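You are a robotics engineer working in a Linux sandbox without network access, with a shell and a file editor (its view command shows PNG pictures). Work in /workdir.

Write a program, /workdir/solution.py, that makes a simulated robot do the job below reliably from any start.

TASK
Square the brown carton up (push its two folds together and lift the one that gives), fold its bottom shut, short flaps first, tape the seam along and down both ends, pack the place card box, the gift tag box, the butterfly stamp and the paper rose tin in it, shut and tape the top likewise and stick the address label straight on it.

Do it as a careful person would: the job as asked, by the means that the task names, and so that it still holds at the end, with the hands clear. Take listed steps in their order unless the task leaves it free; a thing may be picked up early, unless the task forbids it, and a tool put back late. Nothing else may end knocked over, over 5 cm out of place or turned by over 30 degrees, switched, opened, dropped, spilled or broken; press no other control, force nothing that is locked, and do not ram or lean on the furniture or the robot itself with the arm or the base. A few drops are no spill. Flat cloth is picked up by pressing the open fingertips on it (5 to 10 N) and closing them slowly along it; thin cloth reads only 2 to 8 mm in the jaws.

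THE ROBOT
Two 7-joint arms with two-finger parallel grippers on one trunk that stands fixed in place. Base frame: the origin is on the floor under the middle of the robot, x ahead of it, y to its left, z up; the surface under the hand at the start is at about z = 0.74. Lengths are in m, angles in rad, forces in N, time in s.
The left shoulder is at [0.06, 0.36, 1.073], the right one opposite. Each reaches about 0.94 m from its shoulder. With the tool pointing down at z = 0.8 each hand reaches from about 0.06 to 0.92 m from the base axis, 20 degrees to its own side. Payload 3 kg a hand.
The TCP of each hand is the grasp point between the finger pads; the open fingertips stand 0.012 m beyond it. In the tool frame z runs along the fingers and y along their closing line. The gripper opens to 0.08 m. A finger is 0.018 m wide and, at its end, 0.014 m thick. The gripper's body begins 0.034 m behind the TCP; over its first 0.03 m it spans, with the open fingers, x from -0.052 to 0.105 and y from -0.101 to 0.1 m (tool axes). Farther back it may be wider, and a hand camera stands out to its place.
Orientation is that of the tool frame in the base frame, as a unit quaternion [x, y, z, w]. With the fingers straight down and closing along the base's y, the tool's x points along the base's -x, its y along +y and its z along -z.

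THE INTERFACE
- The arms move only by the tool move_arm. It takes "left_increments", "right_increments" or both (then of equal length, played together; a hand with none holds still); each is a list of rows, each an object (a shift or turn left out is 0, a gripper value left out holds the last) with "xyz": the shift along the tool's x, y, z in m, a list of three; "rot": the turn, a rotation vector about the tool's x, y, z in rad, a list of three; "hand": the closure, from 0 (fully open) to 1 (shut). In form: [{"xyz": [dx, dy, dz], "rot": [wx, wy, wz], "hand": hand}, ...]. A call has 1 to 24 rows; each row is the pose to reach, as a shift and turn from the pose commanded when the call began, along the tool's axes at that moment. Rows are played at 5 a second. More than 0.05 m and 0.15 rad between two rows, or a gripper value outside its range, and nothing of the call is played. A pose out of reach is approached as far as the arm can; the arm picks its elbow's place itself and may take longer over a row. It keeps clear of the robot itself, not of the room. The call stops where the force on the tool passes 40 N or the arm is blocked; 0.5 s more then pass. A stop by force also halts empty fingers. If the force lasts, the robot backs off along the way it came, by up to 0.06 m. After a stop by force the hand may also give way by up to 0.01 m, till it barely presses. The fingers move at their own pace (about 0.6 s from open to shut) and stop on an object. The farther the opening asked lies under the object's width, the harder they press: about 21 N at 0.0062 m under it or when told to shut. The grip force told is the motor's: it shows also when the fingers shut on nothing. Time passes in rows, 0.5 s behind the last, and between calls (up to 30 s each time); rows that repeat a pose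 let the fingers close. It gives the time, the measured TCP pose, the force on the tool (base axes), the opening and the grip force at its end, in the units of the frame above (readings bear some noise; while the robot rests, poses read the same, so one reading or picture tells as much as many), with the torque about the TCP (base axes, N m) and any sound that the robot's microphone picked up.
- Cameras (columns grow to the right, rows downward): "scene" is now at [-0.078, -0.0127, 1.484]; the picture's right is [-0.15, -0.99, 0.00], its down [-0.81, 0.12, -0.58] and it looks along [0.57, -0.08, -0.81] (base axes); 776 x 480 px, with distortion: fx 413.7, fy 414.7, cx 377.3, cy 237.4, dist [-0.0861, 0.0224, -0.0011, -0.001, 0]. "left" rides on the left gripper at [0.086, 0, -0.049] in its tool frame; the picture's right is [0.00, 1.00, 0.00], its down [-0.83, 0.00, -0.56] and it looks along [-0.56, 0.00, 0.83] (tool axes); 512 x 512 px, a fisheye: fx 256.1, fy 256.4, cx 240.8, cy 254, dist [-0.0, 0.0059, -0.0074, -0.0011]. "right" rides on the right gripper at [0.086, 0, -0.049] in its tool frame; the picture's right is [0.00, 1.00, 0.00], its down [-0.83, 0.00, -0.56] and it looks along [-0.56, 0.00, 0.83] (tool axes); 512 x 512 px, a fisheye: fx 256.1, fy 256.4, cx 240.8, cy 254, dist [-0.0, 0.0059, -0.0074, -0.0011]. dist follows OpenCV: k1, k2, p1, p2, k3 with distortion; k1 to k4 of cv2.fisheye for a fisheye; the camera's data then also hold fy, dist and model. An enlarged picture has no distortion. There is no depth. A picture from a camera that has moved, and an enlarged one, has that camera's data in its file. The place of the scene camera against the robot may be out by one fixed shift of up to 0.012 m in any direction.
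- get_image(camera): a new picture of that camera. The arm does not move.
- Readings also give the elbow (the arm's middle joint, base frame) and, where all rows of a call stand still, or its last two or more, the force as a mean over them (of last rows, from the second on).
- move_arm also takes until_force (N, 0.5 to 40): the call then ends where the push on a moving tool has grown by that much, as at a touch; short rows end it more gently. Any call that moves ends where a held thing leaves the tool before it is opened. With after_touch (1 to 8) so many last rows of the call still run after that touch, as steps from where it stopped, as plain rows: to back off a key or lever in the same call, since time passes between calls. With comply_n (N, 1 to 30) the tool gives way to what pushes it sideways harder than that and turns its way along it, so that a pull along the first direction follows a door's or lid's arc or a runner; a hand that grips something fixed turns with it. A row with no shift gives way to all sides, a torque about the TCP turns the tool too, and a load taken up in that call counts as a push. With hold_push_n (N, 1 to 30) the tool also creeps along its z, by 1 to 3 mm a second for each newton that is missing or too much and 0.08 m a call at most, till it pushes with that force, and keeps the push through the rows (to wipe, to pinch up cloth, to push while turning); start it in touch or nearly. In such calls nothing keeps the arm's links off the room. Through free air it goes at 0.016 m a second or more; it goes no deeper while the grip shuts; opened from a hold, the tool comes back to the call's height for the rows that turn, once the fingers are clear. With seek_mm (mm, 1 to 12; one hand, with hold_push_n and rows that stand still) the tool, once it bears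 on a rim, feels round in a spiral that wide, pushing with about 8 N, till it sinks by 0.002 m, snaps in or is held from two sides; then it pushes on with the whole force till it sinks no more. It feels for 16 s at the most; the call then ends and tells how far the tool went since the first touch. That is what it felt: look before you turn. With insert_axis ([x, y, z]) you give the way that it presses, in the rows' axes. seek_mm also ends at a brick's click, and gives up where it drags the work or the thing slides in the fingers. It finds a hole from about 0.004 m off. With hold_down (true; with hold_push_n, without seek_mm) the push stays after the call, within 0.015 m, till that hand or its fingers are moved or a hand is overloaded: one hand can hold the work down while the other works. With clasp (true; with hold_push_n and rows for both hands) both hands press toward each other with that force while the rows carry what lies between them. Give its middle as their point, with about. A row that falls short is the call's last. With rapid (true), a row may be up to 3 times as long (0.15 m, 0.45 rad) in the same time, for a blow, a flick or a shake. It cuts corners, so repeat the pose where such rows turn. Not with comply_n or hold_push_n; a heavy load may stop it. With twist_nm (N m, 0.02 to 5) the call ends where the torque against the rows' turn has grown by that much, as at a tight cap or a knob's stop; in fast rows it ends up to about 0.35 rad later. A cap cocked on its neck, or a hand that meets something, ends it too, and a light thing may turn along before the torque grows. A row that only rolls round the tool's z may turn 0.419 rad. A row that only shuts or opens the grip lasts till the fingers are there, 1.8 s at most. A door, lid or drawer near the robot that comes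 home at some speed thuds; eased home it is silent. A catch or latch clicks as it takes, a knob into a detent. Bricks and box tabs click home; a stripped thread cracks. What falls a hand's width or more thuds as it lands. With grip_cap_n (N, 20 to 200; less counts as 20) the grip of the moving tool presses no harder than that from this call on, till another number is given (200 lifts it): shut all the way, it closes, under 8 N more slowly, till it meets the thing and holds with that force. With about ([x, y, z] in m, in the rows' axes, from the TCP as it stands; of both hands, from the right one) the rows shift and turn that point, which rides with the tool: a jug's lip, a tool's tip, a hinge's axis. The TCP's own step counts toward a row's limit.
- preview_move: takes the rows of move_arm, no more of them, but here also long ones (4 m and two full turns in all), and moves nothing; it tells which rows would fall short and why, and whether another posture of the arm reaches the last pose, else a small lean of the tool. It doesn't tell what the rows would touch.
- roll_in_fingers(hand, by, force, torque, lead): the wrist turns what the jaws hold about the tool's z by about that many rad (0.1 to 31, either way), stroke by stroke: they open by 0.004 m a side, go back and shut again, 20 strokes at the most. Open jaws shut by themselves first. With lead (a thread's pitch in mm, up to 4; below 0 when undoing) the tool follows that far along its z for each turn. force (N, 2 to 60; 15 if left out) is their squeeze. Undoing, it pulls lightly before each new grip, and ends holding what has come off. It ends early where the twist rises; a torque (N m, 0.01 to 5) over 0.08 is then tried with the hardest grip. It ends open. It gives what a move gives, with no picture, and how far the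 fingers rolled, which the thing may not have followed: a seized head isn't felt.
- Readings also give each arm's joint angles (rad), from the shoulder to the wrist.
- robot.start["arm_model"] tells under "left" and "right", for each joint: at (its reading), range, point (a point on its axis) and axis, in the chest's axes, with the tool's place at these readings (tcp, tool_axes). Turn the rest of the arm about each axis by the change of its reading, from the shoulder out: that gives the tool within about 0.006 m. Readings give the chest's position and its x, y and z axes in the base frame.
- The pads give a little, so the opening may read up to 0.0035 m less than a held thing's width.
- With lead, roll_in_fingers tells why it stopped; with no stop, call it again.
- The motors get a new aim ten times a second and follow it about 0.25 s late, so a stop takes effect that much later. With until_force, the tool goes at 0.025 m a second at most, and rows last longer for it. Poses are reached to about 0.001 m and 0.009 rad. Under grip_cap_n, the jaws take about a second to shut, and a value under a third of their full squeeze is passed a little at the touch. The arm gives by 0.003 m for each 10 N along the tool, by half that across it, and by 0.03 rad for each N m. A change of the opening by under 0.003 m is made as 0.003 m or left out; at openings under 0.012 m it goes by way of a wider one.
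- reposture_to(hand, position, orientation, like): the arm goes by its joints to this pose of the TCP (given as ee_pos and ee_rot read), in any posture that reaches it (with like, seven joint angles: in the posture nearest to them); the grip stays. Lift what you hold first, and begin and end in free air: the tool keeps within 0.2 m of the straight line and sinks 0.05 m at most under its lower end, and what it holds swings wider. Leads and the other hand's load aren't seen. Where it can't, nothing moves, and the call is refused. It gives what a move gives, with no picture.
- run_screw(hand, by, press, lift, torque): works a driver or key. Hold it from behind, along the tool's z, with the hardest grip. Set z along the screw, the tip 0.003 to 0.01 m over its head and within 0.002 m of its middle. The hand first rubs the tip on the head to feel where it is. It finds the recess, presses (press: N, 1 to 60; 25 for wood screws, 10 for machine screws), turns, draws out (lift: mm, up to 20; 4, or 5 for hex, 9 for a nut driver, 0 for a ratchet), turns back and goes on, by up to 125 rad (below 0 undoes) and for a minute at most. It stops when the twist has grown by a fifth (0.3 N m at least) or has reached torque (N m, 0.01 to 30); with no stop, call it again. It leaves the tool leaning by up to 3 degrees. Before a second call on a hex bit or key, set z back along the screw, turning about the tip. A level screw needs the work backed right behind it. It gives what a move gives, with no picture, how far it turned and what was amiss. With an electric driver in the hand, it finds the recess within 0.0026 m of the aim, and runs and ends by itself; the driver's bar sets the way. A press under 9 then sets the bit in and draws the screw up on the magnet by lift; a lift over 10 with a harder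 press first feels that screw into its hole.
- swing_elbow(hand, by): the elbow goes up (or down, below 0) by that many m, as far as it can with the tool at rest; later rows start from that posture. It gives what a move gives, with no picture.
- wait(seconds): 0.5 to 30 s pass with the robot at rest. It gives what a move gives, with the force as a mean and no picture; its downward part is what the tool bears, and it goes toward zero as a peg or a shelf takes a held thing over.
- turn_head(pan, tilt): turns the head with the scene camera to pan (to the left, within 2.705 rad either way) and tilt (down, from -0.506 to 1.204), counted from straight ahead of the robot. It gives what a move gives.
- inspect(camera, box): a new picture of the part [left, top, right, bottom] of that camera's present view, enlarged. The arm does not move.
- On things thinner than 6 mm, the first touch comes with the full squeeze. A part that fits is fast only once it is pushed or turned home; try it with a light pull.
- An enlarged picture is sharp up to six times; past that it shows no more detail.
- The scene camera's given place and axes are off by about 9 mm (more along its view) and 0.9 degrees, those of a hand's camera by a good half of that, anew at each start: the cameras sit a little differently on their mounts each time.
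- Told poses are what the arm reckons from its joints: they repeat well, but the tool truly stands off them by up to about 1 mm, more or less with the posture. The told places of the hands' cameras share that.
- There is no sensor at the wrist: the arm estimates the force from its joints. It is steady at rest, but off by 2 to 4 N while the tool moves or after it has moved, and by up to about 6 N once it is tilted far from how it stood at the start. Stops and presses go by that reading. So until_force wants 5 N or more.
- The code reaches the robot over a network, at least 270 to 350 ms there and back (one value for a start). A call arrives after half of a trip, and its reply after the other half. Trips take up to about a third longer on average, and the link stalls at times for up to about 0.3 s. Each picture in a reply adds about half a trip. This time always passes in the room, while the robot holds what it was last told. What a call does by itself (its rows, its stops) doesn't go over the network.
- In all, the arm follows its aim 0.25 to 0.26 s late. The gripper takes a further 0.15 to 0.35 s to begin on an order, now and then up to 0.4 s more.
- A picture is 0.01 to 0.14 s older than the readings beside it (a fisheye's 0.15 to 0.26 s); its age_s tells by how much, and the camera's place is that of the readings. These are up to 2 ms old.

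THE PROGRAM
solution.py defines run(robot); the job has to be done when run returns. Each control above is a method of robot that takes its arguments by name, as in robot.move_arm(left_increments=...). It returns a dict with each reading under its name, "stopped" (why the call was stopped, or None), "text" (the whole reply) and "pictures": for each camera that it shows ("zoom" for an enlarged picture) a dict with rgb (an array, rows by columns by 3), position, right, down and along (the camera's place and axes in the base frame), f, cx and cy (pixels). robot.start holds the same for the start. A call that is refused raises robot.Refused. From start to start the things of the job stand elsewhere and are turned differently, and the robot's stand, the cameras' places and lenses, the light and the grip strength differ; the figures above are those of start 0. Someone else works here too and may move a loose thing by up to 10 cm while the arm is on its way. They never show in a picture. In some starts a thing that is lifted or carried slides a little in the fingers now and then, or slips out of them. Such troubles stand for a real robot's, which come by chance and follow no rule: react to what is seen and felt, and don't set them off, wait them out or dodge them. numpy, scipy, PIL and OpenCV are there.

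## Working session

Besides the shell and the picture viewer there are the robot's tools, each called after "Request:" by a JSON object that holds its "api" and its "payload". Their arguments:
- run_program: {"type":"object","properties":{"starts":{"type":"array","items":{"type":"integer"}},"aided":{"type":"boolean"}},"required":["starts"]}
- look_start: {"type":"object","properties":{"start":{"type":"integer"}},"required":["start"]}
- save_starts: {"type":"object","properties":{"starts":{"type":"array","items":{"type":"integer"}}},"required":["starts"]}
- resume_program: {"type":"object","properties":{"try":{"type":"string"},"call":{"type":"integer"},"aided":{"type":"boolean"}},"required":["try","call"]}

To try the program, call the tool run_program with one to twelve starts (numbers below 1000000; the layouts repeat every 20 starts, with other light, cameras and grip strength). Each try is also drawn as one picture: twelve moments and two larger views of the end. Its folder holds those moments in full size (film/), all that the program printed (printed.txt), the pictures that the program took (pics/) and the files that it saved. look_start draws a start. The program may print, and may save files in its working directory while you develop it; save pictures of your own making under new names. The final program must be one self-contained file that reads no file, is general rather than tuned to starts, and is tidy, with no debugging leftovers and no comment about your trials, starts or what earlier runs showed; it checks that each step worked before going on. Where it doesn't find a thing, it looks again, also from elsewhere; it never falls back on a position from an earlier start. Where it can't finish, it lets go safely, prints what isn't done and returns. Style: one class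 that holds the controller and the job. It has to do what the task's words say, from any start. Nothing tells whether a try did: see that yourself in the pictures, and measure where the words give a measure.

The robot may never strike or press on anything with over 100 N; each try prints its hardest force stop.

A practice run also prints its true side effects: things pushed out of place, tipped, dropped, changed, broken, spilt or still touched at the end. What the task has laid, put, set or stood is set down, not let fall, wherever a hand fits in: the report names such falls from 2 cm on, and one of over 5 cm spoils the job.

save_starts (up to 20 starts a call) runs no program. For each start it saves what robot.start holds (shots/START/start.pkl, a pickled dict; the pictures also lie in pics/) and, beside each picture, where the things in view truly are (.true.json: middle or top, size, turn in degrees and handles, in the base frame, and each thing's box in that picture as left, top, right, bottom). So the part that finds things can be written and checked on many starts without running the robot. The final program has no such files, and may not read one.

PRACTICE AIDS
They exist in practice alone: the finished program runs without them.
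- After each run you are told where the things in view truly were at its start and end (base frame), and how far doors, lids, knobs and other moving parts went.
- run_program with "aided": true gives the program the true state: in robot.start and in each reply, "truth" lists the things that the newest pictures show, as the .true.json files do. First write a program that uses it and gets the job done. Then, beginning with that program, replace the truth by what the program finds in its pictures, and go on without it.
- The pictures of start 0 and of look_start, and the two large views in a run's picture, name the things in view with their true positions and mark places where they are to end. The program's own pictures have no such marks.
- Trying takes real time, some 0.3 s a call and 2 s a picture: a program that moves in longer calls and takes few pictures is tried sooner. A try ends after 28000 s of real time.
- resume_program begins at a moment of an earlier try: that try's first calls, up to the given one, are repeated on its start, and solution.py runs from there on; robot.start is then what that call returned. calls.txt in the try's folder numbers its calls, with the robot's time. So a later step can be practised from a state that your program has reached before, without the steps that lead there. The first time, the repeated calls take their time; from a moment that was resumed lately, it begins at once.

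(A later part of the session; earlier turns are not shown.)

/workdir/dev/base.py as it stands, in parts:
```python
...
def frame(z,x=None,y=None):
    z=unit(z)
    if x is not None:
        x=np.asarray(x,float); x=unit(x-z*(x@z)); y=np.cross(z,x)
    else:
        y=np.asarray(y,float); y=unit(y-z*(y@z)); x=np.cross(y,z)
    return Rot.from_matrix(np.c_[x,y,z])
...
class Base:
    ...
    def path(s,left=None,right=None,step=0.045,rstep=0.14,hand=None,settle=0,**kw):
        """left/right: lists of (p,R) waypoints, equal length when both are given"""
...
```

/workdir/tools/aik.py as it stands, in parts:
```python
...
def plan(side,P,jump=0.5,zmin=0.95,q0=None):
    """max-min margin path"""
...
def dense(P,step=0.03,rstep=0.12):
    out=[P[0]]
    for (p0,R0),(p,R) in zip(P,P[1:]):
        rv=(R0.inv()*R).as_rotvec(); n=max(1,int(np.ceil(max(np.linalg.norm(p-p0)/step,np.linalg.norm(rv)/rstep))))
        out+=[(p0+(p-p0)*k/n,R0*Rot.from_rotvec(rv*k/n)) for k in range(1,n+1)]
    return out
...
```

Request:
{"api": "run_program", "payload": {"starts": [0,1,2,3,4,5,6,8]}}

```text
start 0: the program ran to its end; ended at 4 s after 2 calls; force stops 0; side effects: none; picture: runs/045_start0/film.png
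truly, at the start (base frame, m): brown carton middle [0.365, 0.015, 0.742], turned -88.0 degrees; place card box middle [0.489, 0.374, 0.762], turned -8.0 degrees; brown carton inside top [0.32, 0.013, 0.818], turned -88.0 degrees; gift tag box middle [0.582, 0.364, 0.76], turned -8.0 degrees; butterfly stamp middle [0.471, 0.243, 0.759], turned -3.0 degrees; paper rose tin middle [0.564, 0.23, 0.762], turned -8.0 degrees; address label middle [0.439, -0.511, 0.815], turned -108.0 degrees; carton leaflet middle [0.714, -0.14, 0.873], turned -89.0 degrees; brown carton back top flap middle [0.458, -0.133, 0.751], turned to 0.0 degrees (shut 90.0, open 0.0); order board middle [0.527, 0.306, 0.743], turned -8.0 degrees; brown carton front top flap middle [0.453, 0.017, 0.742], turned to 0.0 degrees (shut 90.0, open 0.0); red parcel tape gun middle [0.403, -0.317, 0.769], turned 3.0 degrees; brown carton left top flap middle [0.448, 0.052, 0.748], turned to 0.0 degrees (shut 90.0, open 0.0); brown carton back wall middle [0.369, -0.135, 0.751], turned to 178.0 degrees (shut 90.0, open 0.0); brown carton left wall middle [0.363, 0.05, 0.748], turned to 2.0 degrees (shut 90.0, open 0.0); brown carton back bottom flap middle [0.28, -0.138, 0.751], turned to 0.0 degrees (shut 90.0, open 0.0)
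truly, at the end (base frame, m): brown carton middle [0.365, 0.015, 0.742], turned -88.0 degrees; place card box middle [0.489, 0.374, 0.762], turned -8.0 degrees; brown carton inside top [0.32, 0.013, 0.818], turned -88.0 degrees; gift tag box middle [0.582, 0.364, 0.76], turned -8.0 degrees; butterfly stamp middle [0.471, 0.243, 0.759], turned -3.0 degrees; paper rose tin middle [0.564, 0.23, 0.762], turned -8.0 degrees; address label middle [0.439, -0.511, 0.815], turned -108.0 degrees; carton leaflet middle [0.714, -0.14, 0.873], turned -89.0 degrees; brown carton back top flap middle [0.458, -0.133, 0.751], turned to 0.0 degrees (shut 90.0, open 0.0); order board middle [0.527, 0.306, 0.743], turned -8.0 degrees; brown carton front top flap middle [0.453, 0.017, 0.742], turned to 0.0 degrees (shut 90.0, open 0.0); red parcel tape gun middle [0.403, -0.317, 0.769], turned 3.0 degrees; brown carton left top flap middle [0.448, 0.052, 0.748], turned to 0.0 degrees (shut 90.0, open 0.0); brown carton back wall middle [0.369, -0.135, 0.751], turned to 178.0 degrees (shut 90.0, open 0.0); brown carton left wall middle [0.363, 0.05, 0.748], turned to 2.0 degrees (shut 90.0, open 0.0); brown carton back bottom flap middle [0.28, -0.138, 0.751], turned to 0.0 degrees (shut 90.0, open 0.0)
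truly, parts that move: brown carton back top flap turns from 90 (shut) to 0 (open) degrees: 0 at the start, 0 to 0 on the way, 0 at the end; brown carton front top flap turns from 90 (shut) to 0 (open) degrees: 0 at the start, 0 to 0 on the way, 0 at the end; brown carton left top flap turns from 90 (shut) to 0 (open) degrees: 0 at the start, 0 to 0 on the way, 0 at the end; brown carton back wall turns from 90 (shut) to 0 (open) degrees: 178 at the start, 178 to 178 on the way, 178 at the end; brown carton left wall turns from 90 (shut) to 0 (open) degrees: 2 at the start, 2 to 2 on the way, 2 at the end; brown carton back bottom flap turns from 90 (shut) to 0 (open) degrees: 0 at the start, 0 to 0 on the way, 0 at the end
GRIP 15.2 12.9

start 1: the program ran to its end; ended at 4 s after 2 calls; force stops 0; side effects: none; picture: runs/045_start1/film.png
truly, at the start (base frame, m): brown carton middle [0.48, 0.11, 0.742], turned -83.0 degrees; place card box middle [0.427, 0.485, 0.762], turned 32.0 degrees; brown carton inside top [0.436, 0.104, 0.818], turned -83.0 degrees; gift tag box middle [0.506, 0.536, 0.76], turned 32.0 degrees; butterfly stamp middle [0.497, 0.372, 0.759], turned 37.0 degrees; paper rose tin middle [0.577, 0.421, 0.762], turned 32.0 degrees; address label middle [0.504, -0.389, 0.815], turned -130.0 degrees; brown carton back top flap middle [0.587, -0.028, 0.751], turned to 0.0 degrees (shut 90.0, open 0.0); carton leaflet middle [0.797, 0.002, 0.873], turned -103.0 degrees; brown carton back wall middle [0.499, -0.039, 0.751], turned to 178.0 degrees (shut 90.0, open 0.0); order board middle [0.5, 0.456, 0.743], turned 32.0 degrees; brown carton front top flap middle [0.568, 0.121, 0.742], turned to 0.0 degrees (shut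 90.0, open 0.0); brown carton left top flap middle [0.56, 0.155, 0.748], turned to 0.0 degrees (shut 90.0, open 0.0); brown carton left wall middle [0.476, 0.145, 0.748], turned to 2.0 degrees (shut 90.0, open 0.0); brown carton back bottom flap middle [0.411, -0.05, 0.751], turned to 0.0 degrees (shut 90.0, open 0.0); red parcel tape gun middle [0.475, -0.219, 0.769], turned 0.0 degrees
truly, at the end (base frame, m): brown carton middle [0.48, 0.11, 0.742], turned -83.0 degrees; place card box middle [0.427, 0.485, 0.762], turned 32.0 degrees; brown carton inside top [0.436, 0.104, 0.818], turned -83.0 degrees; gift tag box middle [0.506, 0.536, 0.76], turned 32.0 degrees; butterfly stamp middle [0.497, 0.372, 0.759], turned 37.0 degrees; paper rose tin middle [0.577, 0.421, 0.762], turned 32.0 degrees; address label middle [0.504, -0.389, 0.815], turned -130.0 degrees; brown carton back top flap middle [0.587, -0.028, 0.751], turned to 0.0 degrees (shut 90.0, open 0.0); carton leaflet middle [0.797, 0.002, 0.873], turned -103.0 degrees; brown carton back wall middle [0.499, -0.039, 0.751], turned to 178.0 degrees (shut 90.0, open 0.0); order board middle [0.5, 0.456, 0.743], turned 32.0 degrees; brown carton front top flap middle [0.568, 0.121, 0.742], turned to 0.0 degrees (shut 90.0, open 0.0); brown carton left top flap middle [0.56, 0.155, 0.748], turned to 0.0 degrees (shut 90.0, open 0.0); brown carton left wall middle [0.476, 0.145, 0.748], turned to 2.0 degrees (shut 90.0, open 0.0); brown carton back bottom flap middle [0.411, -0.05, 0.751], turned to 0.0 degrees (shut 90.0, open 0.0); red parcel tape gun middle [0.475, -0.219, 0.769], turned 0.0 degrees
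truly, parts that move: brown carton back top flap turns from 90 (shut) to 0 (open) degrees: 0 at the start, 0 to 0 on the way, 0 at the end; brown carton back wall turns from 90 (shut) to 0 (open) degrees: 178 at the start, 178 to 178 on the way, 178 at the end; brown carton front top flap turns from 90 (shut) to 0 (open) degrees: 0 at the start, 0 to 0 on the way, 0 at the end; brown carton left top flap turns from 90 (shut) to 0 (open) degrees: 0 at the start, 0 to 0 on the way, 0 at the end; brown carton left wall turns from 90 (shut) to 0 (open) degrees: 2 at the start, 2 to 2 on the way, 2 at the end; brown carton back bottom flap turns from 90 (shut) to 0 (open) degrees: 0 at the start, 0 to 0 on the way, 0 at the end
GRIP 20.1 19.6

start 2: the program ran to its end; ended at 5 s after 2 calls; force stops 0; side effects: none; picture: runs/045_start2/film.png
truly, at the start (base frame, m): brown carton middle [0.574, 0.091, 0.742], turned -74.0 degrees; place card box middle [0.564, 0.462, 0.762], turned -24.0 degrees; brown carton inside top [0.531, 0.079, 0.818], turned -74.0 degrees; gift tag box middle [0.651, 0.426, 0.76], turned -24.0 degrees; butterfly stamp middle [0.511, 0.341, 0.759], turned -19.0 degrees; paper rose tin middle [0.597, 0.303, 0.762], turned -24.0 degrees; address label middle [0.543, -0.468, 0.815], turned -89.0 degrees; brown carton back bottom flap middle [0.53, -0.078, 0.751], turned to 0.0 degrees (shut 90.0, open 0.0); brown carton back wall middle [0.616, -0.053, 0.751], turned to 178.0 degrees (shut 90.0, open 0.0); brown carton front bottom flap middle [0.489, 0.066, 0.742], turned to 0.0 degrees (shut 90.0, open 0.0); brown carton left bottom flap middle [0.483, 0.101, 0.748], turned to 0.0 degrees (shut 90.0, open 0.0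); brown carton back top flap middle [0.701, -0.029, 0.751], turned to 0.0 degrees (shut 90.0, open 0.0); brown carton left wall middle [0.565, 0.125, 0.748], turned to 2.0 degrees (shut 90.0, open 0.0); red parcel tape gun middle [0.572, -0.292, 0.769], turned -2.0 degrees; brown carton front top flap middle [0.66, 0.115, 0.742], turned to 0.0 degrees (shut 90.0, open 0.0); order board middle [0.582, 0.386, 0.743], turned -24.0 degrees
truly, at the end (base frame, m): brown carton middle [0.574, 0.091, 0.742], turned -74.0 degrees; place card box middle [0.564, 0.462, 0.762], turned -24.0 degrees; brown carton inside top [0.531, 0.079, 0.818], turned -74.0 degrees; gift tag box middle [0.651, 0.426, 0.76], turned -24.0 degrees; butterfly stamp middle [0.511, 0.341, 0.759], turned -19.0 degrees; paper rose tin middle [0.597, 0.303, 0.762], turned -24.0 degrees; address label middle [0.543, -0.468, 0.815], turned -89.0 degrees; brown carton back bottom flap middle [0.53, -0.078, 0.751], turned to 0.0 degrees (shut 90.0, open 0.0); brown carton back wall middle [0.616, -0.053, 0.751], turned to 178.0 degrees (shut 90.0, open 0.0); brown carton front bottom flap middle [0.489, 0.066, 0.742], turned to 0.0 degrees (shut 90.0, open 0.0); brown carton left bottom flap middle [0.483, 0.101, 0.748], turned to 0.0 degrees (shut 90.0, open 0.0); brown carton back top flap middle [0.701, -0.029, 0.751], turned to 0.0 degrees (shut 90.0, open 0.0); brown carton left wall middle [0.565, 0.125, 0.748], turned to 2.0 degrees (shut 90.0, open 0.0); red parcel tape gun middle [0.572, -0.292, 0.769], turned -2.0 degrees; brown carton front top flap middle [0.66, 0.115, 0.742], turned to 0.0 degrees (shut 90.0, open 0.0); order board middle [0.582, 0.386, 0.743], turned -24.0 degrees
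truly, parts that move: brown carton back bottom flap turns from 90 (shut) to 0 (open) degrees: 0 at the start, 0 to 0 on the way, 0 at the end; brown carton back wall turns from 90 (shut) to 0 (open) degrees: 178 at the start, 178 to 178 on the way, 178 at the end; brown carton front bottom flap turns from 90 (shut) to 0 (open) degrees: 0 at the start, 0 to 0 on the way, 0 at the end; brown carton left bottom flap turns from 90 (shut) to 0 (open) degrees: 0 at the start, 0 to 0 on the way, 0 at the end; brown carton back top flap turns from 90 (shut) to 0 (open) degrees: 0 at the start, 0 to 0 on the way, 0 at the end; brown carton left wall turns from 90 (shut) to 0 (open) degrees: 2 at the start, 2 to 2 on the way, 2 at the end; brown carton front top flap turns from 90 (shut) to 0 (open) degrees: 0 at the start, 0 to 0 on the way, 0 at the end
GRIP 29.5 28.6

start 3: the program ran to its end; ended at 4 s after 2 calls; force stops 0; side effects: none; picture: runs/045_start3/film.png
truly, at the start (base frame, m): brown carton middle [0.606, 0.066, 0.742], turned -86.0 degrees; place card box middle [0.649, 0.363, 0.762], turned 68.0 degrees; brown carton inside top [0.562, 0.063, 0.818], turned -86.0 degrees; gift tag box middle [0.681, 0.451, 0.76], turned 68.0 degrees; butterfly stamp middle [0.771, 0.313, 0.759], turned 73.0 degrees; paper rose tin middle [0.806, 0.401, 0.762], turned 68.0 degrees; address label middle [0.58, -0.53, 0.815], turned -54.0 degrees; brown carton back bottom flap middle [0.528, -0.089, 0.751], turned to 0.0 degrees (shut 90.0, open 0.0); brown carton back wall middle [0.616, -0.083, 0.751], turned to 178.0 degrees (shut 90.0, open 0.0); brown carton front bottom flap middle [0.518, 0.06, 0.742], turned to 0.0 degrees (shut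 90.0, open 0.0); brown carton back top flap middle [0.705, -0.078, 0.751], turned to 0.0 degrees (shut 90.0, open 0.0); brown carton left bottom flap middle [0.519, 0.095, 0.748], turned to 0.0 degrees (shut 90.0, open 0.0); brown carton left wall middle [0.604, 0.101, 0.748], turned to 2.0 degrees (shut 90.0, open 0.0); red parcel tape gun middle [0.657, -0.336, 0.769], turned 0.0 degrees; brown carton front top flap middle [0.695, 0.072, 0.742], turned to 0.0 degrees (shut 90.0, open 0.0); brown carton left top flap middle [0.689, 0.107, 0.748], turned to 0.0 degrees (shut 90.0, open 0.0)
truly, at the end (base frame, m): brown carton middle [0.606, 0.066, 0.742], turned -86.0 degrees; place card box middle [0.649, 0.363, 0.762], turned 68.0 degrees; brown carton inside top [0.562, 0.063, 0.818], turned -86.0 degrees; gift tag box middle [0.681, 0.451, 0.76], turned 68.0 degrees; butterfly stamp middle [0.771, 0.313, 0.759], turned 73.0 degrees; paper rose tin middle [0.806, 0.401, 0.762], turned 68.0 degrees; address label middle [0.58, -0.53, 0.815], turned -54.0 degrees; brown carton back bottom flap middle [0.528, -0.089, 0.751], turned to 0.0 degrees (shut 90.0, open 0.0); brown carton back wall middle [0.616, -0.083, 0.751], turned to 178.0 degrees (shut 90.0, open 0.0); brown carton front bottom flap middle [0.518, 0.06, 0.742], turned to 0.0 degrees (shut 90.0, open 0.0); brown carton back top flap middle [0.705, -0.078, 0.751], turned to 0.0 degrees (shut 90.0, open 0.0); brown carton left bottom flap middle [0.519, 0.095, 0.748], turned to 0.0 degrees (shut 90.0, open 0.0); brown carton left wall middle [0.604, 0.101, 0.748], turned to 2.0 degrees (shut 90.0, open 0.0); red parcel tape gun middle [0.657, -0.336, 0.769], turned 0.0 degrees; brown carton front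 top flap middle [0.695, 0.072, 0.742], turned to 0.0 degrees (shut 90.0, open 0.0); brown carton left top flap middle [0.689, 0.107, 0.748], turned to 0.0 degrees (shut 90.0, open 0.0)
truly, parts that move: brown carton back bottom flap turns from 90 (shut) to 0 (open) degrees: 0 at the start, 0 to 0 on the way, 0 at the end; brown carton back wall turns from 90 (shut) to 0 (open) degrees: 178 at the start, 178 to 178 on the way, 178 at the end; brown carton front bottom flap turns from 90 (shut) to 0 (open) degrees: 0 at the start, 0 to 0 on the way, 0 at the end; brown carton back top flap turns from 90 (shut) to 0 (open) degrees: 0 at the start, 0 to 0 on the way, 0 at the end; brown carton left bottom flap turns from 90 (shut) to 0 (open) degrees: 0 at the start, 0 to 0 on the way, 0 at the end; brown carton left wall turns from 90 (shut) to 0 (open) degrees: 2 at the start, 2 to 2 on the way, 2 at the end; brown carton front top flap turns from 90 (shut) to 0 (open) degrees: 0 at the start, 0 to 0 on the way, 0 at the end; brown carton left top flap turns from 90 (shut) to 0 (open) degrees: 0 at the start, 0 to 0 on the way, 0 at the end
GRIP 21.4 21.2

start 4: the program ran to its end; ended at 4 s after 2 calls; force stops 0; side effects: none; picture: runs/045_start4/film.png
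truly, at the start (base frame, m): brown carton middle [0.508, 0.092, 0.742], turned -71.0 degrees; place card box middle [0.559, 0.461, 0.762], turned 29.0 degrees; brown carton inside top [0.465, 0.077, 0.818], turned -71.0 degrees; gift tag box middle [0.64, 0.509, 0.76], turned 29.0 degrees; butterfly stamp middle [0.623, 0.346, 0.759], turned 34.0 degrees; paper rose tin middle [0.706, 0.391, 0.762], turned 29.0 degrees; address label middle [0.627, -0.475, 0.815], turned -59.0 degrees; brown carton back wall middle [0.556, -0.05, 0.751], turned to 178.0 degrees (shut 90.0, open 0.0); brown carton back bottom flap middle [0.472, -0.079, 0.751], turned to 0.0 degrees (shut 90.0, open 0.0); brown carton back top flap middle [0.64, -0.021, 0.751], turned to 0.0 degrees (shut 90.0, open 0.0); brown carton front bottom flap middle [0.424, 0.063, 0.742], turned to 0.0 degrees (shut 90.0, open 0.0); brown carton left wall middle [0.496, 0.125, 0.748], turned to 2.0 degrees (shut 90.0, open 0.0); brown carton left bottom flap middle [0.416, 0.097, 0.748], turned to 0.0 degrees (shut 90.0, open 0.0); brown carton front top flap middle [0.592, 0.12, 0.742], turned to 0.0 degrees (shut 90.0, open 0.0); brown carton left top flap middle [0.577, 0.152, 0.748], turned to 0.0 degrees (shut 90.0, open 0.0); red parcel tape gun middle [0.582, -0.285, 0.769], turned 5.0 degrees
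truly, at the end (base frame, m): brown carton middle [0.508, 0.092, 0.742], turned -71.0 degrees; place card box middle [0.559, 0.461, 0.762], turned 29.0 degrees; brown carton inside top [0.465, 0.077, 0.818], turned -71.0 degrees; gift tag box middle [0.64, 0.509, 0.76], turned 29.0 degrees; butterfly stamp middle [0.623, 0.346, 0.759], turned 34.0 degrees; paper rose tin middle [0.706, 0.391, 0.762], turned 29.0 degrees; address label middle [0.627, -0.475, 0.815], turned -59.0 degrees; brown carton back wall middle [0.556, -0.05, 0.751], turned to 178.0 degrees (shut 90.0, open 0.0); brown carton back bottom flap middle [0.472, -0.079, 0.751], turned to 0.0 degrees (shut 90.0, open 0.0); brown carton back top flap middle [0.64, -0.021, 0.751], turned to 0.0 degrees (shut 90.0, open 0.0); brown carton front bottom flap middle [0.424, 0.063, 0.742], turned to 0.0 degrees (shut 90.0, open 0.0); brown carton left wall middle [0.496, 0.125, 0.748], turned to 2.0 degrees (shut 90.0, open 0.0); brown carton left bottom flap middle [0.416, 0.097, 0.748], turned to 0.0 degrees (shut 90.0, open 0.0); brown carton front top flap middle [0.592, 0.12, 0.742], turned to 0.0 degrees (shut 90.0, open 0.0); brown carton left top flap middle [0.577, 0.152, 0.748], turned to 0.0 degrees (shut 90.0, open 0.0); red parcel tape gun middle [0.582, -0.285, 0.769], turned 5.0 degrees
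truly, parts that move: brown carton back wall turns from 90 (shut) to 0 (open) degrees: 178 at the start, 178 to 178 on the way, 178 at the end; brown carton back bottom flap turns from 90 (shut) to 0 (open) degrees: 0 at the start, 0 to 0 on the way, 0 at the end; brown carton back top flap turns from 90 (shut) to 0 (open) degrees: 0 at the start, 0 to 0 on the way, 0 at the end; brown carton front bottom flap turns from 90 (shut) to 0 (open) degrees: 0 at the start, 0 to 0 on the way, 0 at the end; brown carton left wall turns from 90 (shut) to 0 (open) degrees: 2 at the start, 2 to 2 on the way, 2 at the end; brown carton left bottom flap turns from 90 (shut) to 0 (open) degrees: 0 at the start, 0 to 0 on the way, 0 at the end; brown carton front top flap turns from 90 (shut) to 0 (open) degrees: 0 at the start, 0 to 0 on the way, 0 at the end; brown carton left top flap turns from 90 (shut) to 0 (open) degrees: 0 at the start, 0 to 0 on the way, 0 at the end
GRIP 25.7 25.8

start 5: the program ran to its end; ended at 4 s after 2 calls; force stops 0; side effects: none; picture: runs/045_start5/film.png
truly, at the start (base frame, m): brown carton middle [0.494, 0.221, 0.742], turned -97.0 degrees; place card box middle [0.544, 0.445, 0.762], turned -170.0 degrees; brown carton inside top [0.449, 0.227, 0.818], turned -97.0 degrees; gift tag box middle [0.452, 0.427, 0.76], turned -170.0 degrees; butterfly stamp middle [0.522, 0.576, 0.759], turned -165.0 degrees; paper rose tin middle [0.429, 0.56, 0.762], turned -170.0 degrees; address label middle [0.433, -0.347, 0.815], turned -128.0 degrees; brown carton back wall middle [0.476, 0.073, 0.751], turned to 178.0 degrees (shut 90.0, open 0.0); brown carton back top flap middle [0.564, 0.062, 0.751], turned to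 0.0 degrees (shut 90.0, open 0.0); brown carton back bottom flap middle [0.387, 0.083, 0.751], turned to 0.0 degrees (shut 90.0, open 0.0); order board middle [0.488, 0.499, 0.743], turned -170.0 degrees; red parcel tape gun middle [0.504, -0.174, 0.769], turned 10.0 degrees; brown carton front top flap middle [0.582, 0.211, 0.742], turned to 0.0 degrees (shut 90.0, open 0.0); brown carton front bottom flap middle [0.405, 0.232, 0.742], turned to 0.0 degrees (shut 90.0, open 0.0); brown carton left wall middle [0.498, 0.256, 0.748], turned to 2.0 degrees (shut 90.0, open 0.0); brown carton left top flap middle [0.582, 0.246, 0.748], turned to 0.0 degrees (shut 90.0, open 0.0)
truly, at the end (base frame, m): brown carton middle [0.494, 0.221, 0.742], turned -97.0 degrees; place card box middle [0.544, 0.445, 0.762], turned -170.0 degrees; brown carton inside top [0.449, 0.227, 0.818], turned -97.0 degrees; gift tag box middle [0.452, 0.427, 0.76], turned -170.0 degrees; butterfly stamp middle [0.522, 0.576, 0.759], turned -165.0 degrees; paper rose tin middle [0.429, 0.56, 0.762], turned -170.0 degrees; address label middle [0.433, -0.347, 0.815], turned -128.0 degrees; brown carton back wall middle [0.476, 0.073, 0.751], turned to 178.0 degrees (shut 90.0, open 0.0); brown carton back top flap middle [0.564, 0.062, 0.751], turned to 0.0 degrees (shut 90.0, open 0.0); brown carton back bottom flap middle [0.387, 0.083, 0.751], turned to 0.0 degrees (shut 90.0, open 0.0); order board middle [0.488, 0.499, 0.743], turned -170.0 degrees; red parcel tape gun middle [0.504, -0.174, 0.769], turned 10.0 degrees; brown carton front top flap middle [0.582, 0.211, 0.742], turned to 0.0 degrees (shut 90.0, open 0.0); brown carton front bottom flap middle [0.405, 0.232, 0.742], turned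 to 0.0 degrees (shut 90.0, open 0.0); brown carton left wall middle [0.498, 0.256, 0.748], turned to 2.0 degrees (shut 90.0, open 0.0); brown carton left top flap middle [0.582, 0.246, 0.748], turned to 0.0 degrees (shut 90.0, open 0.0)
truly, parts that move: brown carton back wall turns from 90 (shut) to 0 (open) degrees: 178 at the start, 178 to 178 on the way, 178 at the end; brown carton back top flap turns from 90 (shut) to 0 (open) degrees: 0 at the start, 0 to 0 on the way, 0 at the end; brown carton back bottom flap turns from 90 (shut) to 0 (open) degrees: 0 at the start, 0 to 0 on the way, 0 at the end; brown carton front top flap turns from 90 (shut) to 0 (open) degrees: 0 at the start, 0 to 0 on the way, 0 at the end; brown carton front bottom flap turns from 90 (shut) to 0 (open) degrees: 0 at the start, 0 to 0 on the way, 0 at the end; brown carton left wall turns from 90 (shut) to 0 (open) degrees: 2 at the start, 2 to 2 on the way, 2 at the end; brown carton left top flap turns from 90 (shut) to 0 (open) degrees: 0 at the start, 0 to 0 on the way, 0 at the end
GRIP 27.4 27.4

start 6: the program ran to its end; ended at 4 s after 2 calls; force stops 0; side effects: none; picture: runs/045_start6/film.png
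truly, at the start (base frame, m): brown carton middle [0.59, 0.061, 0.742], turned -88.0 degrees; place card box middle [0.641, 0.423, 0.762], turned -14.0 degrees; brown carton inside top [0.545, 0.06, 0.818], turned -88.0 degrees; gift tag box middle [0.733, 0.404, 0.76], turned -14.0 degrees; butterfly stamp middle [0.61, 0.295, 0.759], turned -9.0 degrees; paper rose tin middle [0.701, 0.272, 0.762], turned -14.0 degrees; address label middle [0.587, -0.505, 0.815], turned -124.0 degrees; brown carton back wall middle [0.594, -0.088, 0.751], turned to 178.0 degrees (shut 90.0, open 0.0); brown carton back top flap middle [0.683, -0.086, 0.751], turned to 0.0 degrees (shut 90.0, open 0.0); brown carton back bottom flap middle [0.505, -0.091, 0.751], turned to 0.0 degrees (shut 90.0, open 0.0); red parcel tape gun middle [0.623, -0.334, 0.769], turned -1.0 degrees; brown carton front top flap middle [0.679, 0.064, 0.742], turned to 0.0 degrees (shut 90.0, open 0.0); brown carton front bottom flap middle [0.501, 0.059, 0.742], turned to 0.0 degrees (shut 90.0, open 0.0); brown carton left wall middle [0.589, 0.096, 0.748], turned to 2.0 degrees (shut 90.0, open 0.0); brown carton left top flap middle [0.674, 0.099, 0.748], turned to 0.0 degrees (shut 90.0, open 0.0); brown carton left bottom flap middle [0.504, 0.094, 0.748], turned to 0.0 degrees (shut 90.0, open 0.0)
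truly, at the end (base frame, m): brown carton middle [0.59, 0.061, 0.742], turned -88.0 degrees; place card box middle [0.641, 0.423, 0.762], turned -14.0 degrees; brown carton inside top [0.545, 0.06, 0.818], turned -88.0 degrees; gift tag box middle [0.733, 0.404, 0.76], turned -14.0 degrees; butterfly stamp middle [0.61, 0.295, 0.759], turned -9.0 degrees; paper rose tin middle [0.701, 0.272, 0.762], turned -14.0 degrees; address label middle [0.587, -0.505, 0.815], turned -124.0 degrees; brown carton back wall middle [0.594, -0.088, 0.751], turned to 178.0 degrees (shut 90.0, open 0.0); brown carton back top flap middle [0.683, -0.086, 0.751], turned to 0.0 degrees (shut 90.0, open 0.0); brown carton back bottom flap middle [0.505, -0.091, 0.751], turned to 0.0 degrees (shut 90.0, open 0.0); red parcel tape gun middle [0.623, -0.334, 0.769], turned -1.0 degrees; brown carton front top flap middle [0.679, 0.064, 0.742], turned to 0.0 degrees (shut 90.0, open 0.0); brown carton front bottom flap middle [0.501, 0.059, 0.742], turned to 0.0 degrees (shut 90.0, open 0.0); brown carton left wall middle [0.589, 0.096, 0.748], turned to 2.0 degrees (shut 90.0, open 0.0); brown carton left top flap middle [0.674, 0.099, 0.748], turned to 0.0 degrees (shut 90.0, open 0.0); brown carton left bottom flap middle [0.504, 0.094, 0.748], turned to 0.0 degrees (shut 90.0, open 0.0)
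truly, parts that move: brown carton back wall turns from 90 (shut) to 0 (open) degrees: 178 at the start, 178 to 178 on the way, 178 at the end; brown carton back top flap turns from 90 (shut) to 0 (open) degrees: 0 at the start, 0 to 0 on the way, 0 at the end; brown carton back bottom flap turns from 90 (shut) to 0 (open) degrees: 0 at the start, 0 to 0 on the way, 0 at the end; brown carton front top flap turns from 90 (shut) to 0 (open) degrees: 0 at the start, 0 to 0 on the way, 0 at the end; brown carton front bottom flap turns from 90 (shut) to 0 (open) degrees: 0 at the start, 0 to 0 on the way, 0 at the end; brown carton left wall turns from 90 (shut) to 0 (open) degrees: 2 at the start, 2 to 2 on the way, 2 at the end; brown carton left top flap turns from 90 (shut) to 0 (open) degrees: 0 at the start, 0 to 0 on the way, 0 at the end; brown carton left bottom flap turns from 90 (shut) to 0 (open) degrees: 0 at the start, 0 to 0 on the way, 0 at the end
GRIP 23.6 22.9

start 8: the program ran to its end; ended at 4 s after 2 calls; force stops 0; side effects: none; picture: runs/045_start8/film.png
truly, at the start (base frame, m): place card box middle [0.566, 0.493, 0.762], turned -17.0 degrees; brown carton inside top [0.545, 0.115, 0.818], turned -121.0 degrees; gift tag box middle [0.657, 0.468, 0.76], turned -17.0 degrees; butterfly stamp middle [0.528, 0.367, 0.759], turned -12.0 degrees; paper rose tin middle [0.618, 0.339, 0.762], turned -17.0 degrees; address label middle [0.521, -0.468, 0.815], turned -83.0 degrees; brown carton back wall middle [0.506, -0.037, 0.751], turned to 178.0 degrees (shut 90.0, open 0.0); brown carton back top flap middle [0.583, -0.082, 0.751], turned to 0.0 degrees (shut 90.0, open 0.0); brown carton back bottom flap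 middle [0.43, 0.009, 0.751], turned to 0.0 degrees (shut 90.0, open 0.0); brown carton right bottom flap middle [0.415, -0.023, 0.744], turned to -0.0 degrees (shut 90.0, open 0.0); order board middle [0.593, 0.42, 0.743], turned -17.0 degrees; brown carton left wall middle [0.601, 0.122, 0.748], turned to 2.0 degrees (shut 90.0, open 0.0); brown carton front top flap middle [0.659, 0.047, 0.742], turned to 0.0 degrees (shut 90.0, open 0.0); brown carton front bottom flap middle [0.507, 0.138, 0.742], turned to 0.0 degrees (shut 90.0, open 0.0); brown carton left top flap middle [0.674, 0.079, 0.748], turned to 0.0 degrees (shut 90.0, open 0.0); brown carton left bottom flap middle [0.528, 0.166, 0.748], turned to 0.0 degrees (shut 90.0, open 0.0)
truly, at the end (base frame, m): place card box middle [0.566, 0.493, 0.762], turned -17.0 degrees; brown carton inside top [0.545, 0.115, 0.818], turned -121.0 degrees; gift tag box middle [0.657, 0.468, 0.76], turned -17.0 degrees; butterfly stamp middle [0.528, 0.367, 0.759], turned -12.0 degrees; paper rose tin middle [0.618, 0.339, 0.762], turned -17.0 degrees; address label middle [0.521, -0.468, 0.815], turned -83.0 degrees; brown carton back wall middle [0.506, -0.037, 0.751], turned to 178.0 degrees (shut 90.0, open 0.0); brown carton back top flap middle [0.583, -0.082, 0.751], turned to 0.0 degrees (shut 90.0, open 0.0); brown carton back bottom flap middle [0.43, 0.009, 0.751], turned to 0.0 degrees (shut 90.0, open 0.0); brown carton right bottom flap middle [0.415, -0.023, 0.744], turned to -0.0 degrees (shut 90.0, open 0.0); order board middle [0.593, 0.42, 0.743], turned -17.0 degrees; brown carton left wall middle [0.601, 0.122, 0.748], turned to 2.0 degrees (shut 90.0, open 0.0); brown carton front top flap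 middle [0.659, 0.047, 0.742], turned to 0.0 degrees (shut 90.0, open 0.0); brown carton front bottom flap middle [0.507, 0.138, 0.742], turned to 0.0 degrees (shut 90.0, open 0.0); brown carton left top flap middle [0.674, 0.079, 0.748], turned to 0.0 degrees (shut 90.0, open 0.0); brown carton left bottom flap middle [0.528, 0.166, 0.748], turned to 0.0 degrees (shut 90.0, open 0.0)
truly, parts that move: brown carton back wall turns from 90 (shut) to 0 (open) degrees: 178 at the start, 178 to 178 on the way, 178 at the end; brown carton back top flap turns from 90 (shut) to 0 (open) degrees: 0 at the start, 0 to 0 on the way, 0 at the end; brown carton back bottom flap turns from 90 (shut) to 0 (open) degrees: 0 at the start, 0 to 0 on the way, 0 at the end; brown carton right bottom flap turns from 90 (shut) to 0 (open) degrees: -0 at the start, -0 to -0 on the way, -0 at the end; brown carton left wall turns from 90 (shut) to 0 (open) degrees: 2 at the start, 2 to 2 on the way, 2 at the end; brown carton front top flap turns from 90 (shut) to 0 (open) degrees: 0 at the start, 0 to 0 on the way, 0 at the end; brown carton front bottom flap turns from 90 (shut) to 0 (open) degrees: 0 at the start, 0 to 0 on the way, 0 at the end; brown carton left top flap turns from 90 (shut) to 0 (open) degrees: 0 at the start, 0 to 0 on the way, 0 at the end
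GRIP 19.3 19.7
```

```bash
cd /workdir
cat tools/aik.py; cat dev/e16.py | head -40
```

```text
import numpy as np
from scipy.spatial.transform import Rotation as Rot
LIM=np.array([[-2.86,2.86],[-1.73,1.73],[-2.86,2.86],[0.10,3.04],[-2.86,2.86],[-0.58,3.12],[-3.65,2.08]])
Q7=np.arange(-3.65,2.08,0.03)
def postures(side,p,R,q7=Q7):
    """side=+1 left, -1 right. returns q (n,7), elbow, wrist"""
    S=np.array([0.06,0.36*side,1.073]); Rm=R.as_matrix(); sg=-side
    c,s=np.cos(sg*q7)[:,None],np.sin(sg*q7)[:,None]
    x6=Rm[:,0]*c-Rm[:,1]*s; y6=Rm[:,0]*s+Rm[:,1]*c; z6=Rm[:,2]
    D=p-0.207*z6+0.088*x6-S; d2=(D*D).sum(1)
    a,b=np.hypot(0.0825,0.316),np.hypot(0.0825,0.384); off=np.arctan2(0.0825,0.316)+np.arctan2(0.0825,0.384)
    with np.errstate(invalid='ignore'):
        q4=off+np.arccos((d2-a*a-b*b)/(2*a*b))
        fx=0.0825*np.cos(q4)-0.316*np.sin(q4)-0.0825; fz=0.0825*np.sin(q4)+0.316*np.cos(q4)+0.384
        A,B=-(D*x6).sum(1),D@z6; mid=np.arctan2(A,B); dl=np.arccos(fz/np.hypot(A,B))
    out=[]
    for q6 in (mid+dl,mid-dl):
        q6=(q6+1.87)%(2*np.pi)-1.87
        z5=z6*np.cos(q6)[:,None]-x6*np.sin(q6)[:,None]; x4=(D-fz[:,None]*z5)/fx[:,None]; y4=np.cross(z5,x4)
        q5=np.arctan2(-(y6*x4).sum(1),(y6*y4).sum(1))
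        z3=z5*np.cos(q4)[:,None]-x4*np.sin(q4)[:,None]; x3=np.cross(y4,z3)
        for f in (1,-1):
            q2=f*np.arccos(np.clip(z3[:,2],-1,1)); q1=np.arctan2(f*z3[:,1],f*z3[:,0]); q3=np.arctan2(f*y4[:,2],-f*x3[:,2])
            out.append(np.c_[sg*q1,q2,sg*q3,q4,sg*q5,q6,q7,S+0.316*z3+0.0825*x3,S+D])
    o=np.vstack(out); o=o[np.isfinite(o).all(1)]
    m=margin(o[:,:7]); o=o[m>0]
    return o[:,:7],o[:,7:10],o[:,10:]
def margin(q): return np.minimum(q-LIM[:,0],LIM[:,1]-q).min(-1)
def plan(side,P,jump=0.5,zmin=0.95,q0=None):
    """max-min margin path"""
    prev=None; hist=[]
    for p,R in P:
        q,e,w=postures(side,p,R); k=(e[:,2]>zmin)&(side*e[:,1]>0.12); q=q[k]; e=e[k]
        if len(q)==0: return -1,None
        m=margin(q)
        if prev is None:
            val=m if q0 is None else np.where(np.abs(q-q0).max(1)<jump,m,-0.5); arg=None
        else:
            D=np.abs(q[:,None]-prev[0][None]); V=np.where(D.max(2)<jump,np.minimum(prev[1][None],m[:,None])-1e-3*(D**2).sum(2),-0.5); arg=V.argmax(1); val=V.max(1)
        prev=(q,val); hist.append((q,arg,e))
    i=prev[1].argmax(); best=prev[1][i]; Q=[]
    for q,arg,e in hist[::-1]:
        Q.append(np.r_[q[i],e[i]]); i=arg[i] if arg is not None else None
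    return best,np.array(Q[::-1])
def dense(P,step=0.03,rstep=0.12):
    out=[P[0]]
    for (p0,R0),(p,R) in zip(P,P[1:]):
        rv=(R0.inv()*R).as_rotvec(); n=max(1,int(np.ceil(max(np.linalg.norm(p-p0)/step,np.linalg.norm(rv)/rstep))))
        out+=[(p0+(p-p0)*k/n,R0*Rot.from_rotvec(rv*k/n)) for k in range(1,n+1)]
    return out
if __name__=='__main__':
    from kin import ARM
    np.set_printoptions(precision=3,suppress=True)
    for h,sd in (('left',1),('right',-1)):
        q=np.array([-0.33,0.84,1.04,1.64,-0.37,1.48,0.82]); p,R,P,A=ARM[h].fk(q); print(postures(sd,p,Rot.from_matrix(R),q[6:]),P[3])
    print(ARM['left'].lim,ARM['right'].lim)
def main(robot):
    s=Base(robot)
    def rep(tag): print(tag,'L',s.force('left'),'R',s.force('right'),s.r['right_finger_gap'],extra(s),end=''); s.carton()
    def H(side,C,az,d,t=86):
        u=dirn(az); v=np.cross(u,Z); R=turn(v,-side*t)*frame(-Z,x=-side*u)
        return (np.array(C)+side*u*(0.113+d)-R.apply(E),R)
    def both(*a): return dict(left=[H(1,*a)],right=[H(-1,*a)])
    C=np.array([0.5075,0.052,0.885])
    s.path(**both(C+Z*0.13,90,0.06),hand=0.5)
    s.path(**both(C,90,0.02)); s.path(**both(C,90,-0.003),step=0.004); rep('clasp')
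    s.path(**both(C+Z*0.012,90,-0.003),step=0.006)
    C2=np.array([0.54,0.05,0.885]); W=[both(C+(C2-C)*k/7+Z*0.012,90+5*k,-0.003) for k in range(1,8)]
    s.path(left=[w['left'][0] for w in W],right=[w['right'][0] for w in W])
    s.path(**both(C2,125,-0.003),step=0.004); s.show(); s.path(**both(C2,125,0.015),step=0.006); s.path(**both(C2+Z*0.2,125,0.05))
    s.path(left=[(np.array([0.5,0.25,1.1]),DOWN)],right=[(np.array([0.5,-0.3,1.05]),DOWN)])
    s.snap(); rep('yawed'); s.show()
    p,R=tool(np.array([0.436,-0.309,0.769]),X,Y,15)
    s.go('right',p+Z*0.05,R,hand=0.4); s.go('right',p,step=0.01); s.show()
    s.grip('right',1,settle=3); s.snap(); gun(s,'gripped'); rep('g')
    for k in range(6):
        s.by('right',[0,0,0.025],step=0.008); gun(s,k)
    s.note(robot.wait(seconds=5)); gun(s,'wait')
    s.snap('right'); s.show()
```

```bash
cd /workdir; cat > tools/p1.py <<'EOF'
import sys; sys.path.insert(0,'/workdir/tools')
exec(open('/workdir/dev/base.py').read())
from aik import *
def dirn(az): return np.array([np.cos(np.radians(az)),np.sin(np.radians(az)),0])
def tool(h,a,b,beta,sg,AG=0.06,CG=0.003):
    B=np.radians(beta); c=np.cross(a,b); return h+AG*a+CG*c, frame(a*np.sin(B)-c*np.cos(B),x=sg*(a*np.cos(B)+c*np.sin(B)))
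def gunpose(p,m,lean,beta,sg):
    t=np.radians(lean); a=-Z*np.cos(t)-m*np.sin(t); b=-m*np.cos(t)+Z*np.sin(t)
    return tool(p-0.2357*a+0.0314*b,a,b,beta,sg)
def stroke(C,m,beta,sg):
    G=lambda d,z,l: gunpose(C+m*d+Z*z,m,l,beta,sg)
    return [G(-0.16,0.03,-40),G(-0.16,-0.05,-60),G(-0.115,-0.05,-60),G(-0.115,-0.005,-60),G(-0.135,0.02,-30),G(-0.11,0.01,-10),G(0.03,0.01,-10),G(0.03,0.1,-10)]
if __name__=='__main__':
  for beta in (25,):
   for xs,ys in ((0.38,-0.06),(0.38,0.08),(0.48,-0.05),(0.48,0.14),(0.6,0.0)):
    for top in (0.845,0.92):
      out=[]
      for az in (90,105,120,135,150):
        P=stroke(np.array([xs,ys,top]),dirn(az),beta,1); b,Q=plan(-1,dense(P))
        w=P[2][0]-0.207*P[2][1].apply(Z)
        out.append(f"{az}:{b:.2f} w({w[0]:.2f},{w[1]:.2f},{w[2]:.2f})")
        if az==120 and top==0.845: Qs=Q
      print(beta,xs,ys,top,' '.join(out))
    if Qs is not None: print('     ',np.round(Qs[5],2),np.round(Qs[-1],2))
EOF
python tools/p1.py
```

```text
25 0.38 -0.06 0.845 90:-1.00 w(0.19,-0.42,0.90) 105:0.09 w(0.29,-0.46,0.90) 120:0.20 w(0.39,-0.47,0.90) 135:0.25 w(0.50,-0.45,0.90) 150:0.39 w(0.60,-0.40,0.90)
25 0.38 -0.06 0.92 90:-1.00 w(0.19,-0.42,0.97) 105:0.21 w(0.29,-0.46,0.97) 120:0.31 w(0.39,-0.47,0.97) 135:0.36 w(0.50,-0.45,0.97) 150:0.32 w(0.60,-0.40,0.97)
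      [ 0.51  0.55 -0.8   2.53  2.03  1.61 -1.7   0.28 -0.31  1.31] [-0.07 -0.92  0.97  2.77  2.25  0.31 -1.4  -0.16 -0.28  1.3 ]
25 0.38 0.08 0.845 90:-1.00 w(0.19,-0.28,0.90) 105:-1.00 w(0.29,-0.32,0.90) 120:0.28 w(0.39,-0.33,0.90) 135:0.31 w(0.50,-0.31,0.90) 150:0.44 w(0.60,-0.26,0.90)
25 0.38 0.08 0.92 90:-1.00 w(0.19,-0.28,0.97) 105:0.11 w(0.29,-0.32,0.97) 120:0.42 w(0.39,-0.33,0.97) 135:0.53 w(0.50,-0.31,0.97) 150:0.60 w(0.60,-0.26,0.97)
      [-2.1  -0.59  2.24  2.6   2.44  1.53 -1.61  0.23 -0.21  1.31] [-0.37 -0.92  1.38  2.43  2.24  0.21 -1.13 -0.14 -0.2   1.28]
25 0.48 -0.05 0.845 90:-0.50 w(0.29,-0.41,0.90) 105:0.20 w(0.39,-0.45,0.90) 120:0.29 w(0.49,-0.46,0.90) 135:0.47 w(0.60,-0.44,0.90) 150:0.58 w(0.70,-0.39,0.90)
25 0.48 -0.05 0.92 90:0.16 w(0.29,-0.41,0.97) 105:0.43 w(0.39,-0.45,0.97) 120:0.50 w(0.49,-0.46,0.97) 135:0.58 w(0.60,-0.44,0.97) 150:0.56 w(0.70,-0.39,0.97)
      [ 0.62  0.77 -0.86  2.26  2.21  1.64 -1.49  0.31 -0.26  1.26] [ 2.53  0.95 -1.94  2.58  2.24  0.61 -1.37 -0.09 -0.16  1.28]
25 0.48 0.14 0.845 90:-1.00 w(0.29,-0.22,0.90) 105:-1.00 w(0.39,-0.26,0.90) 120:0.04 w(0.49,-0.27,0.90) 135:0.32 w(0.60,-0.25,0.90) 150:0.55 w(0.70,-0.20,0.90)
25 0.48 0.14 0.92 90:-1.00 w(0.29,-0.22,0.97) 105:0.08 w(0.39,-0.26,0.97) 120:0.50 w(0.49,-0.27,0.97) 135:0.56 w(0.60,-0.25,0.97) 150:0.74 w(0.70,-0.20,0.97)
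      [ 0.58  0.57 -0.39  2.24  2.4   1.2  -1.64  0.27 -0.26  1.3 ] [ 2.2   0.54 -1.37  1.96  2.65  0.01 -1.88  0.02 -0.17  1.34]
25 0.6 0.0 0.845 90:-0.50 w(0.41,-0.36,0.90) 105:0.02 w(0.51,-0.40,0.90) 120:0.32 w(0.61,-0.41,0.90) 135:0.57 w(0.72,-0.39,0.90) 150:-1.00 w(0.82,-0.34,0.90)
25 0.6 0.0 0.92 90:-0.50 w(0.41,-0.36,0.97) 105:0.50 w(0.51,-0.40,0.97) 120:0.57 w(0.61,-0.41,0.97) 135:0.79 w(0.72,-0.39,0.97) 150:0.41 w(0.82,-0.34,0.97)
      [ 0.15  0.76 -0.26  1.84  2.07  1.2  -1.46  0.34 -0.34  1.25] [ 2.03  0.6  -1.54  2.14  2.25  0.43 -1.58  0.05 -0.16  1.33]
```

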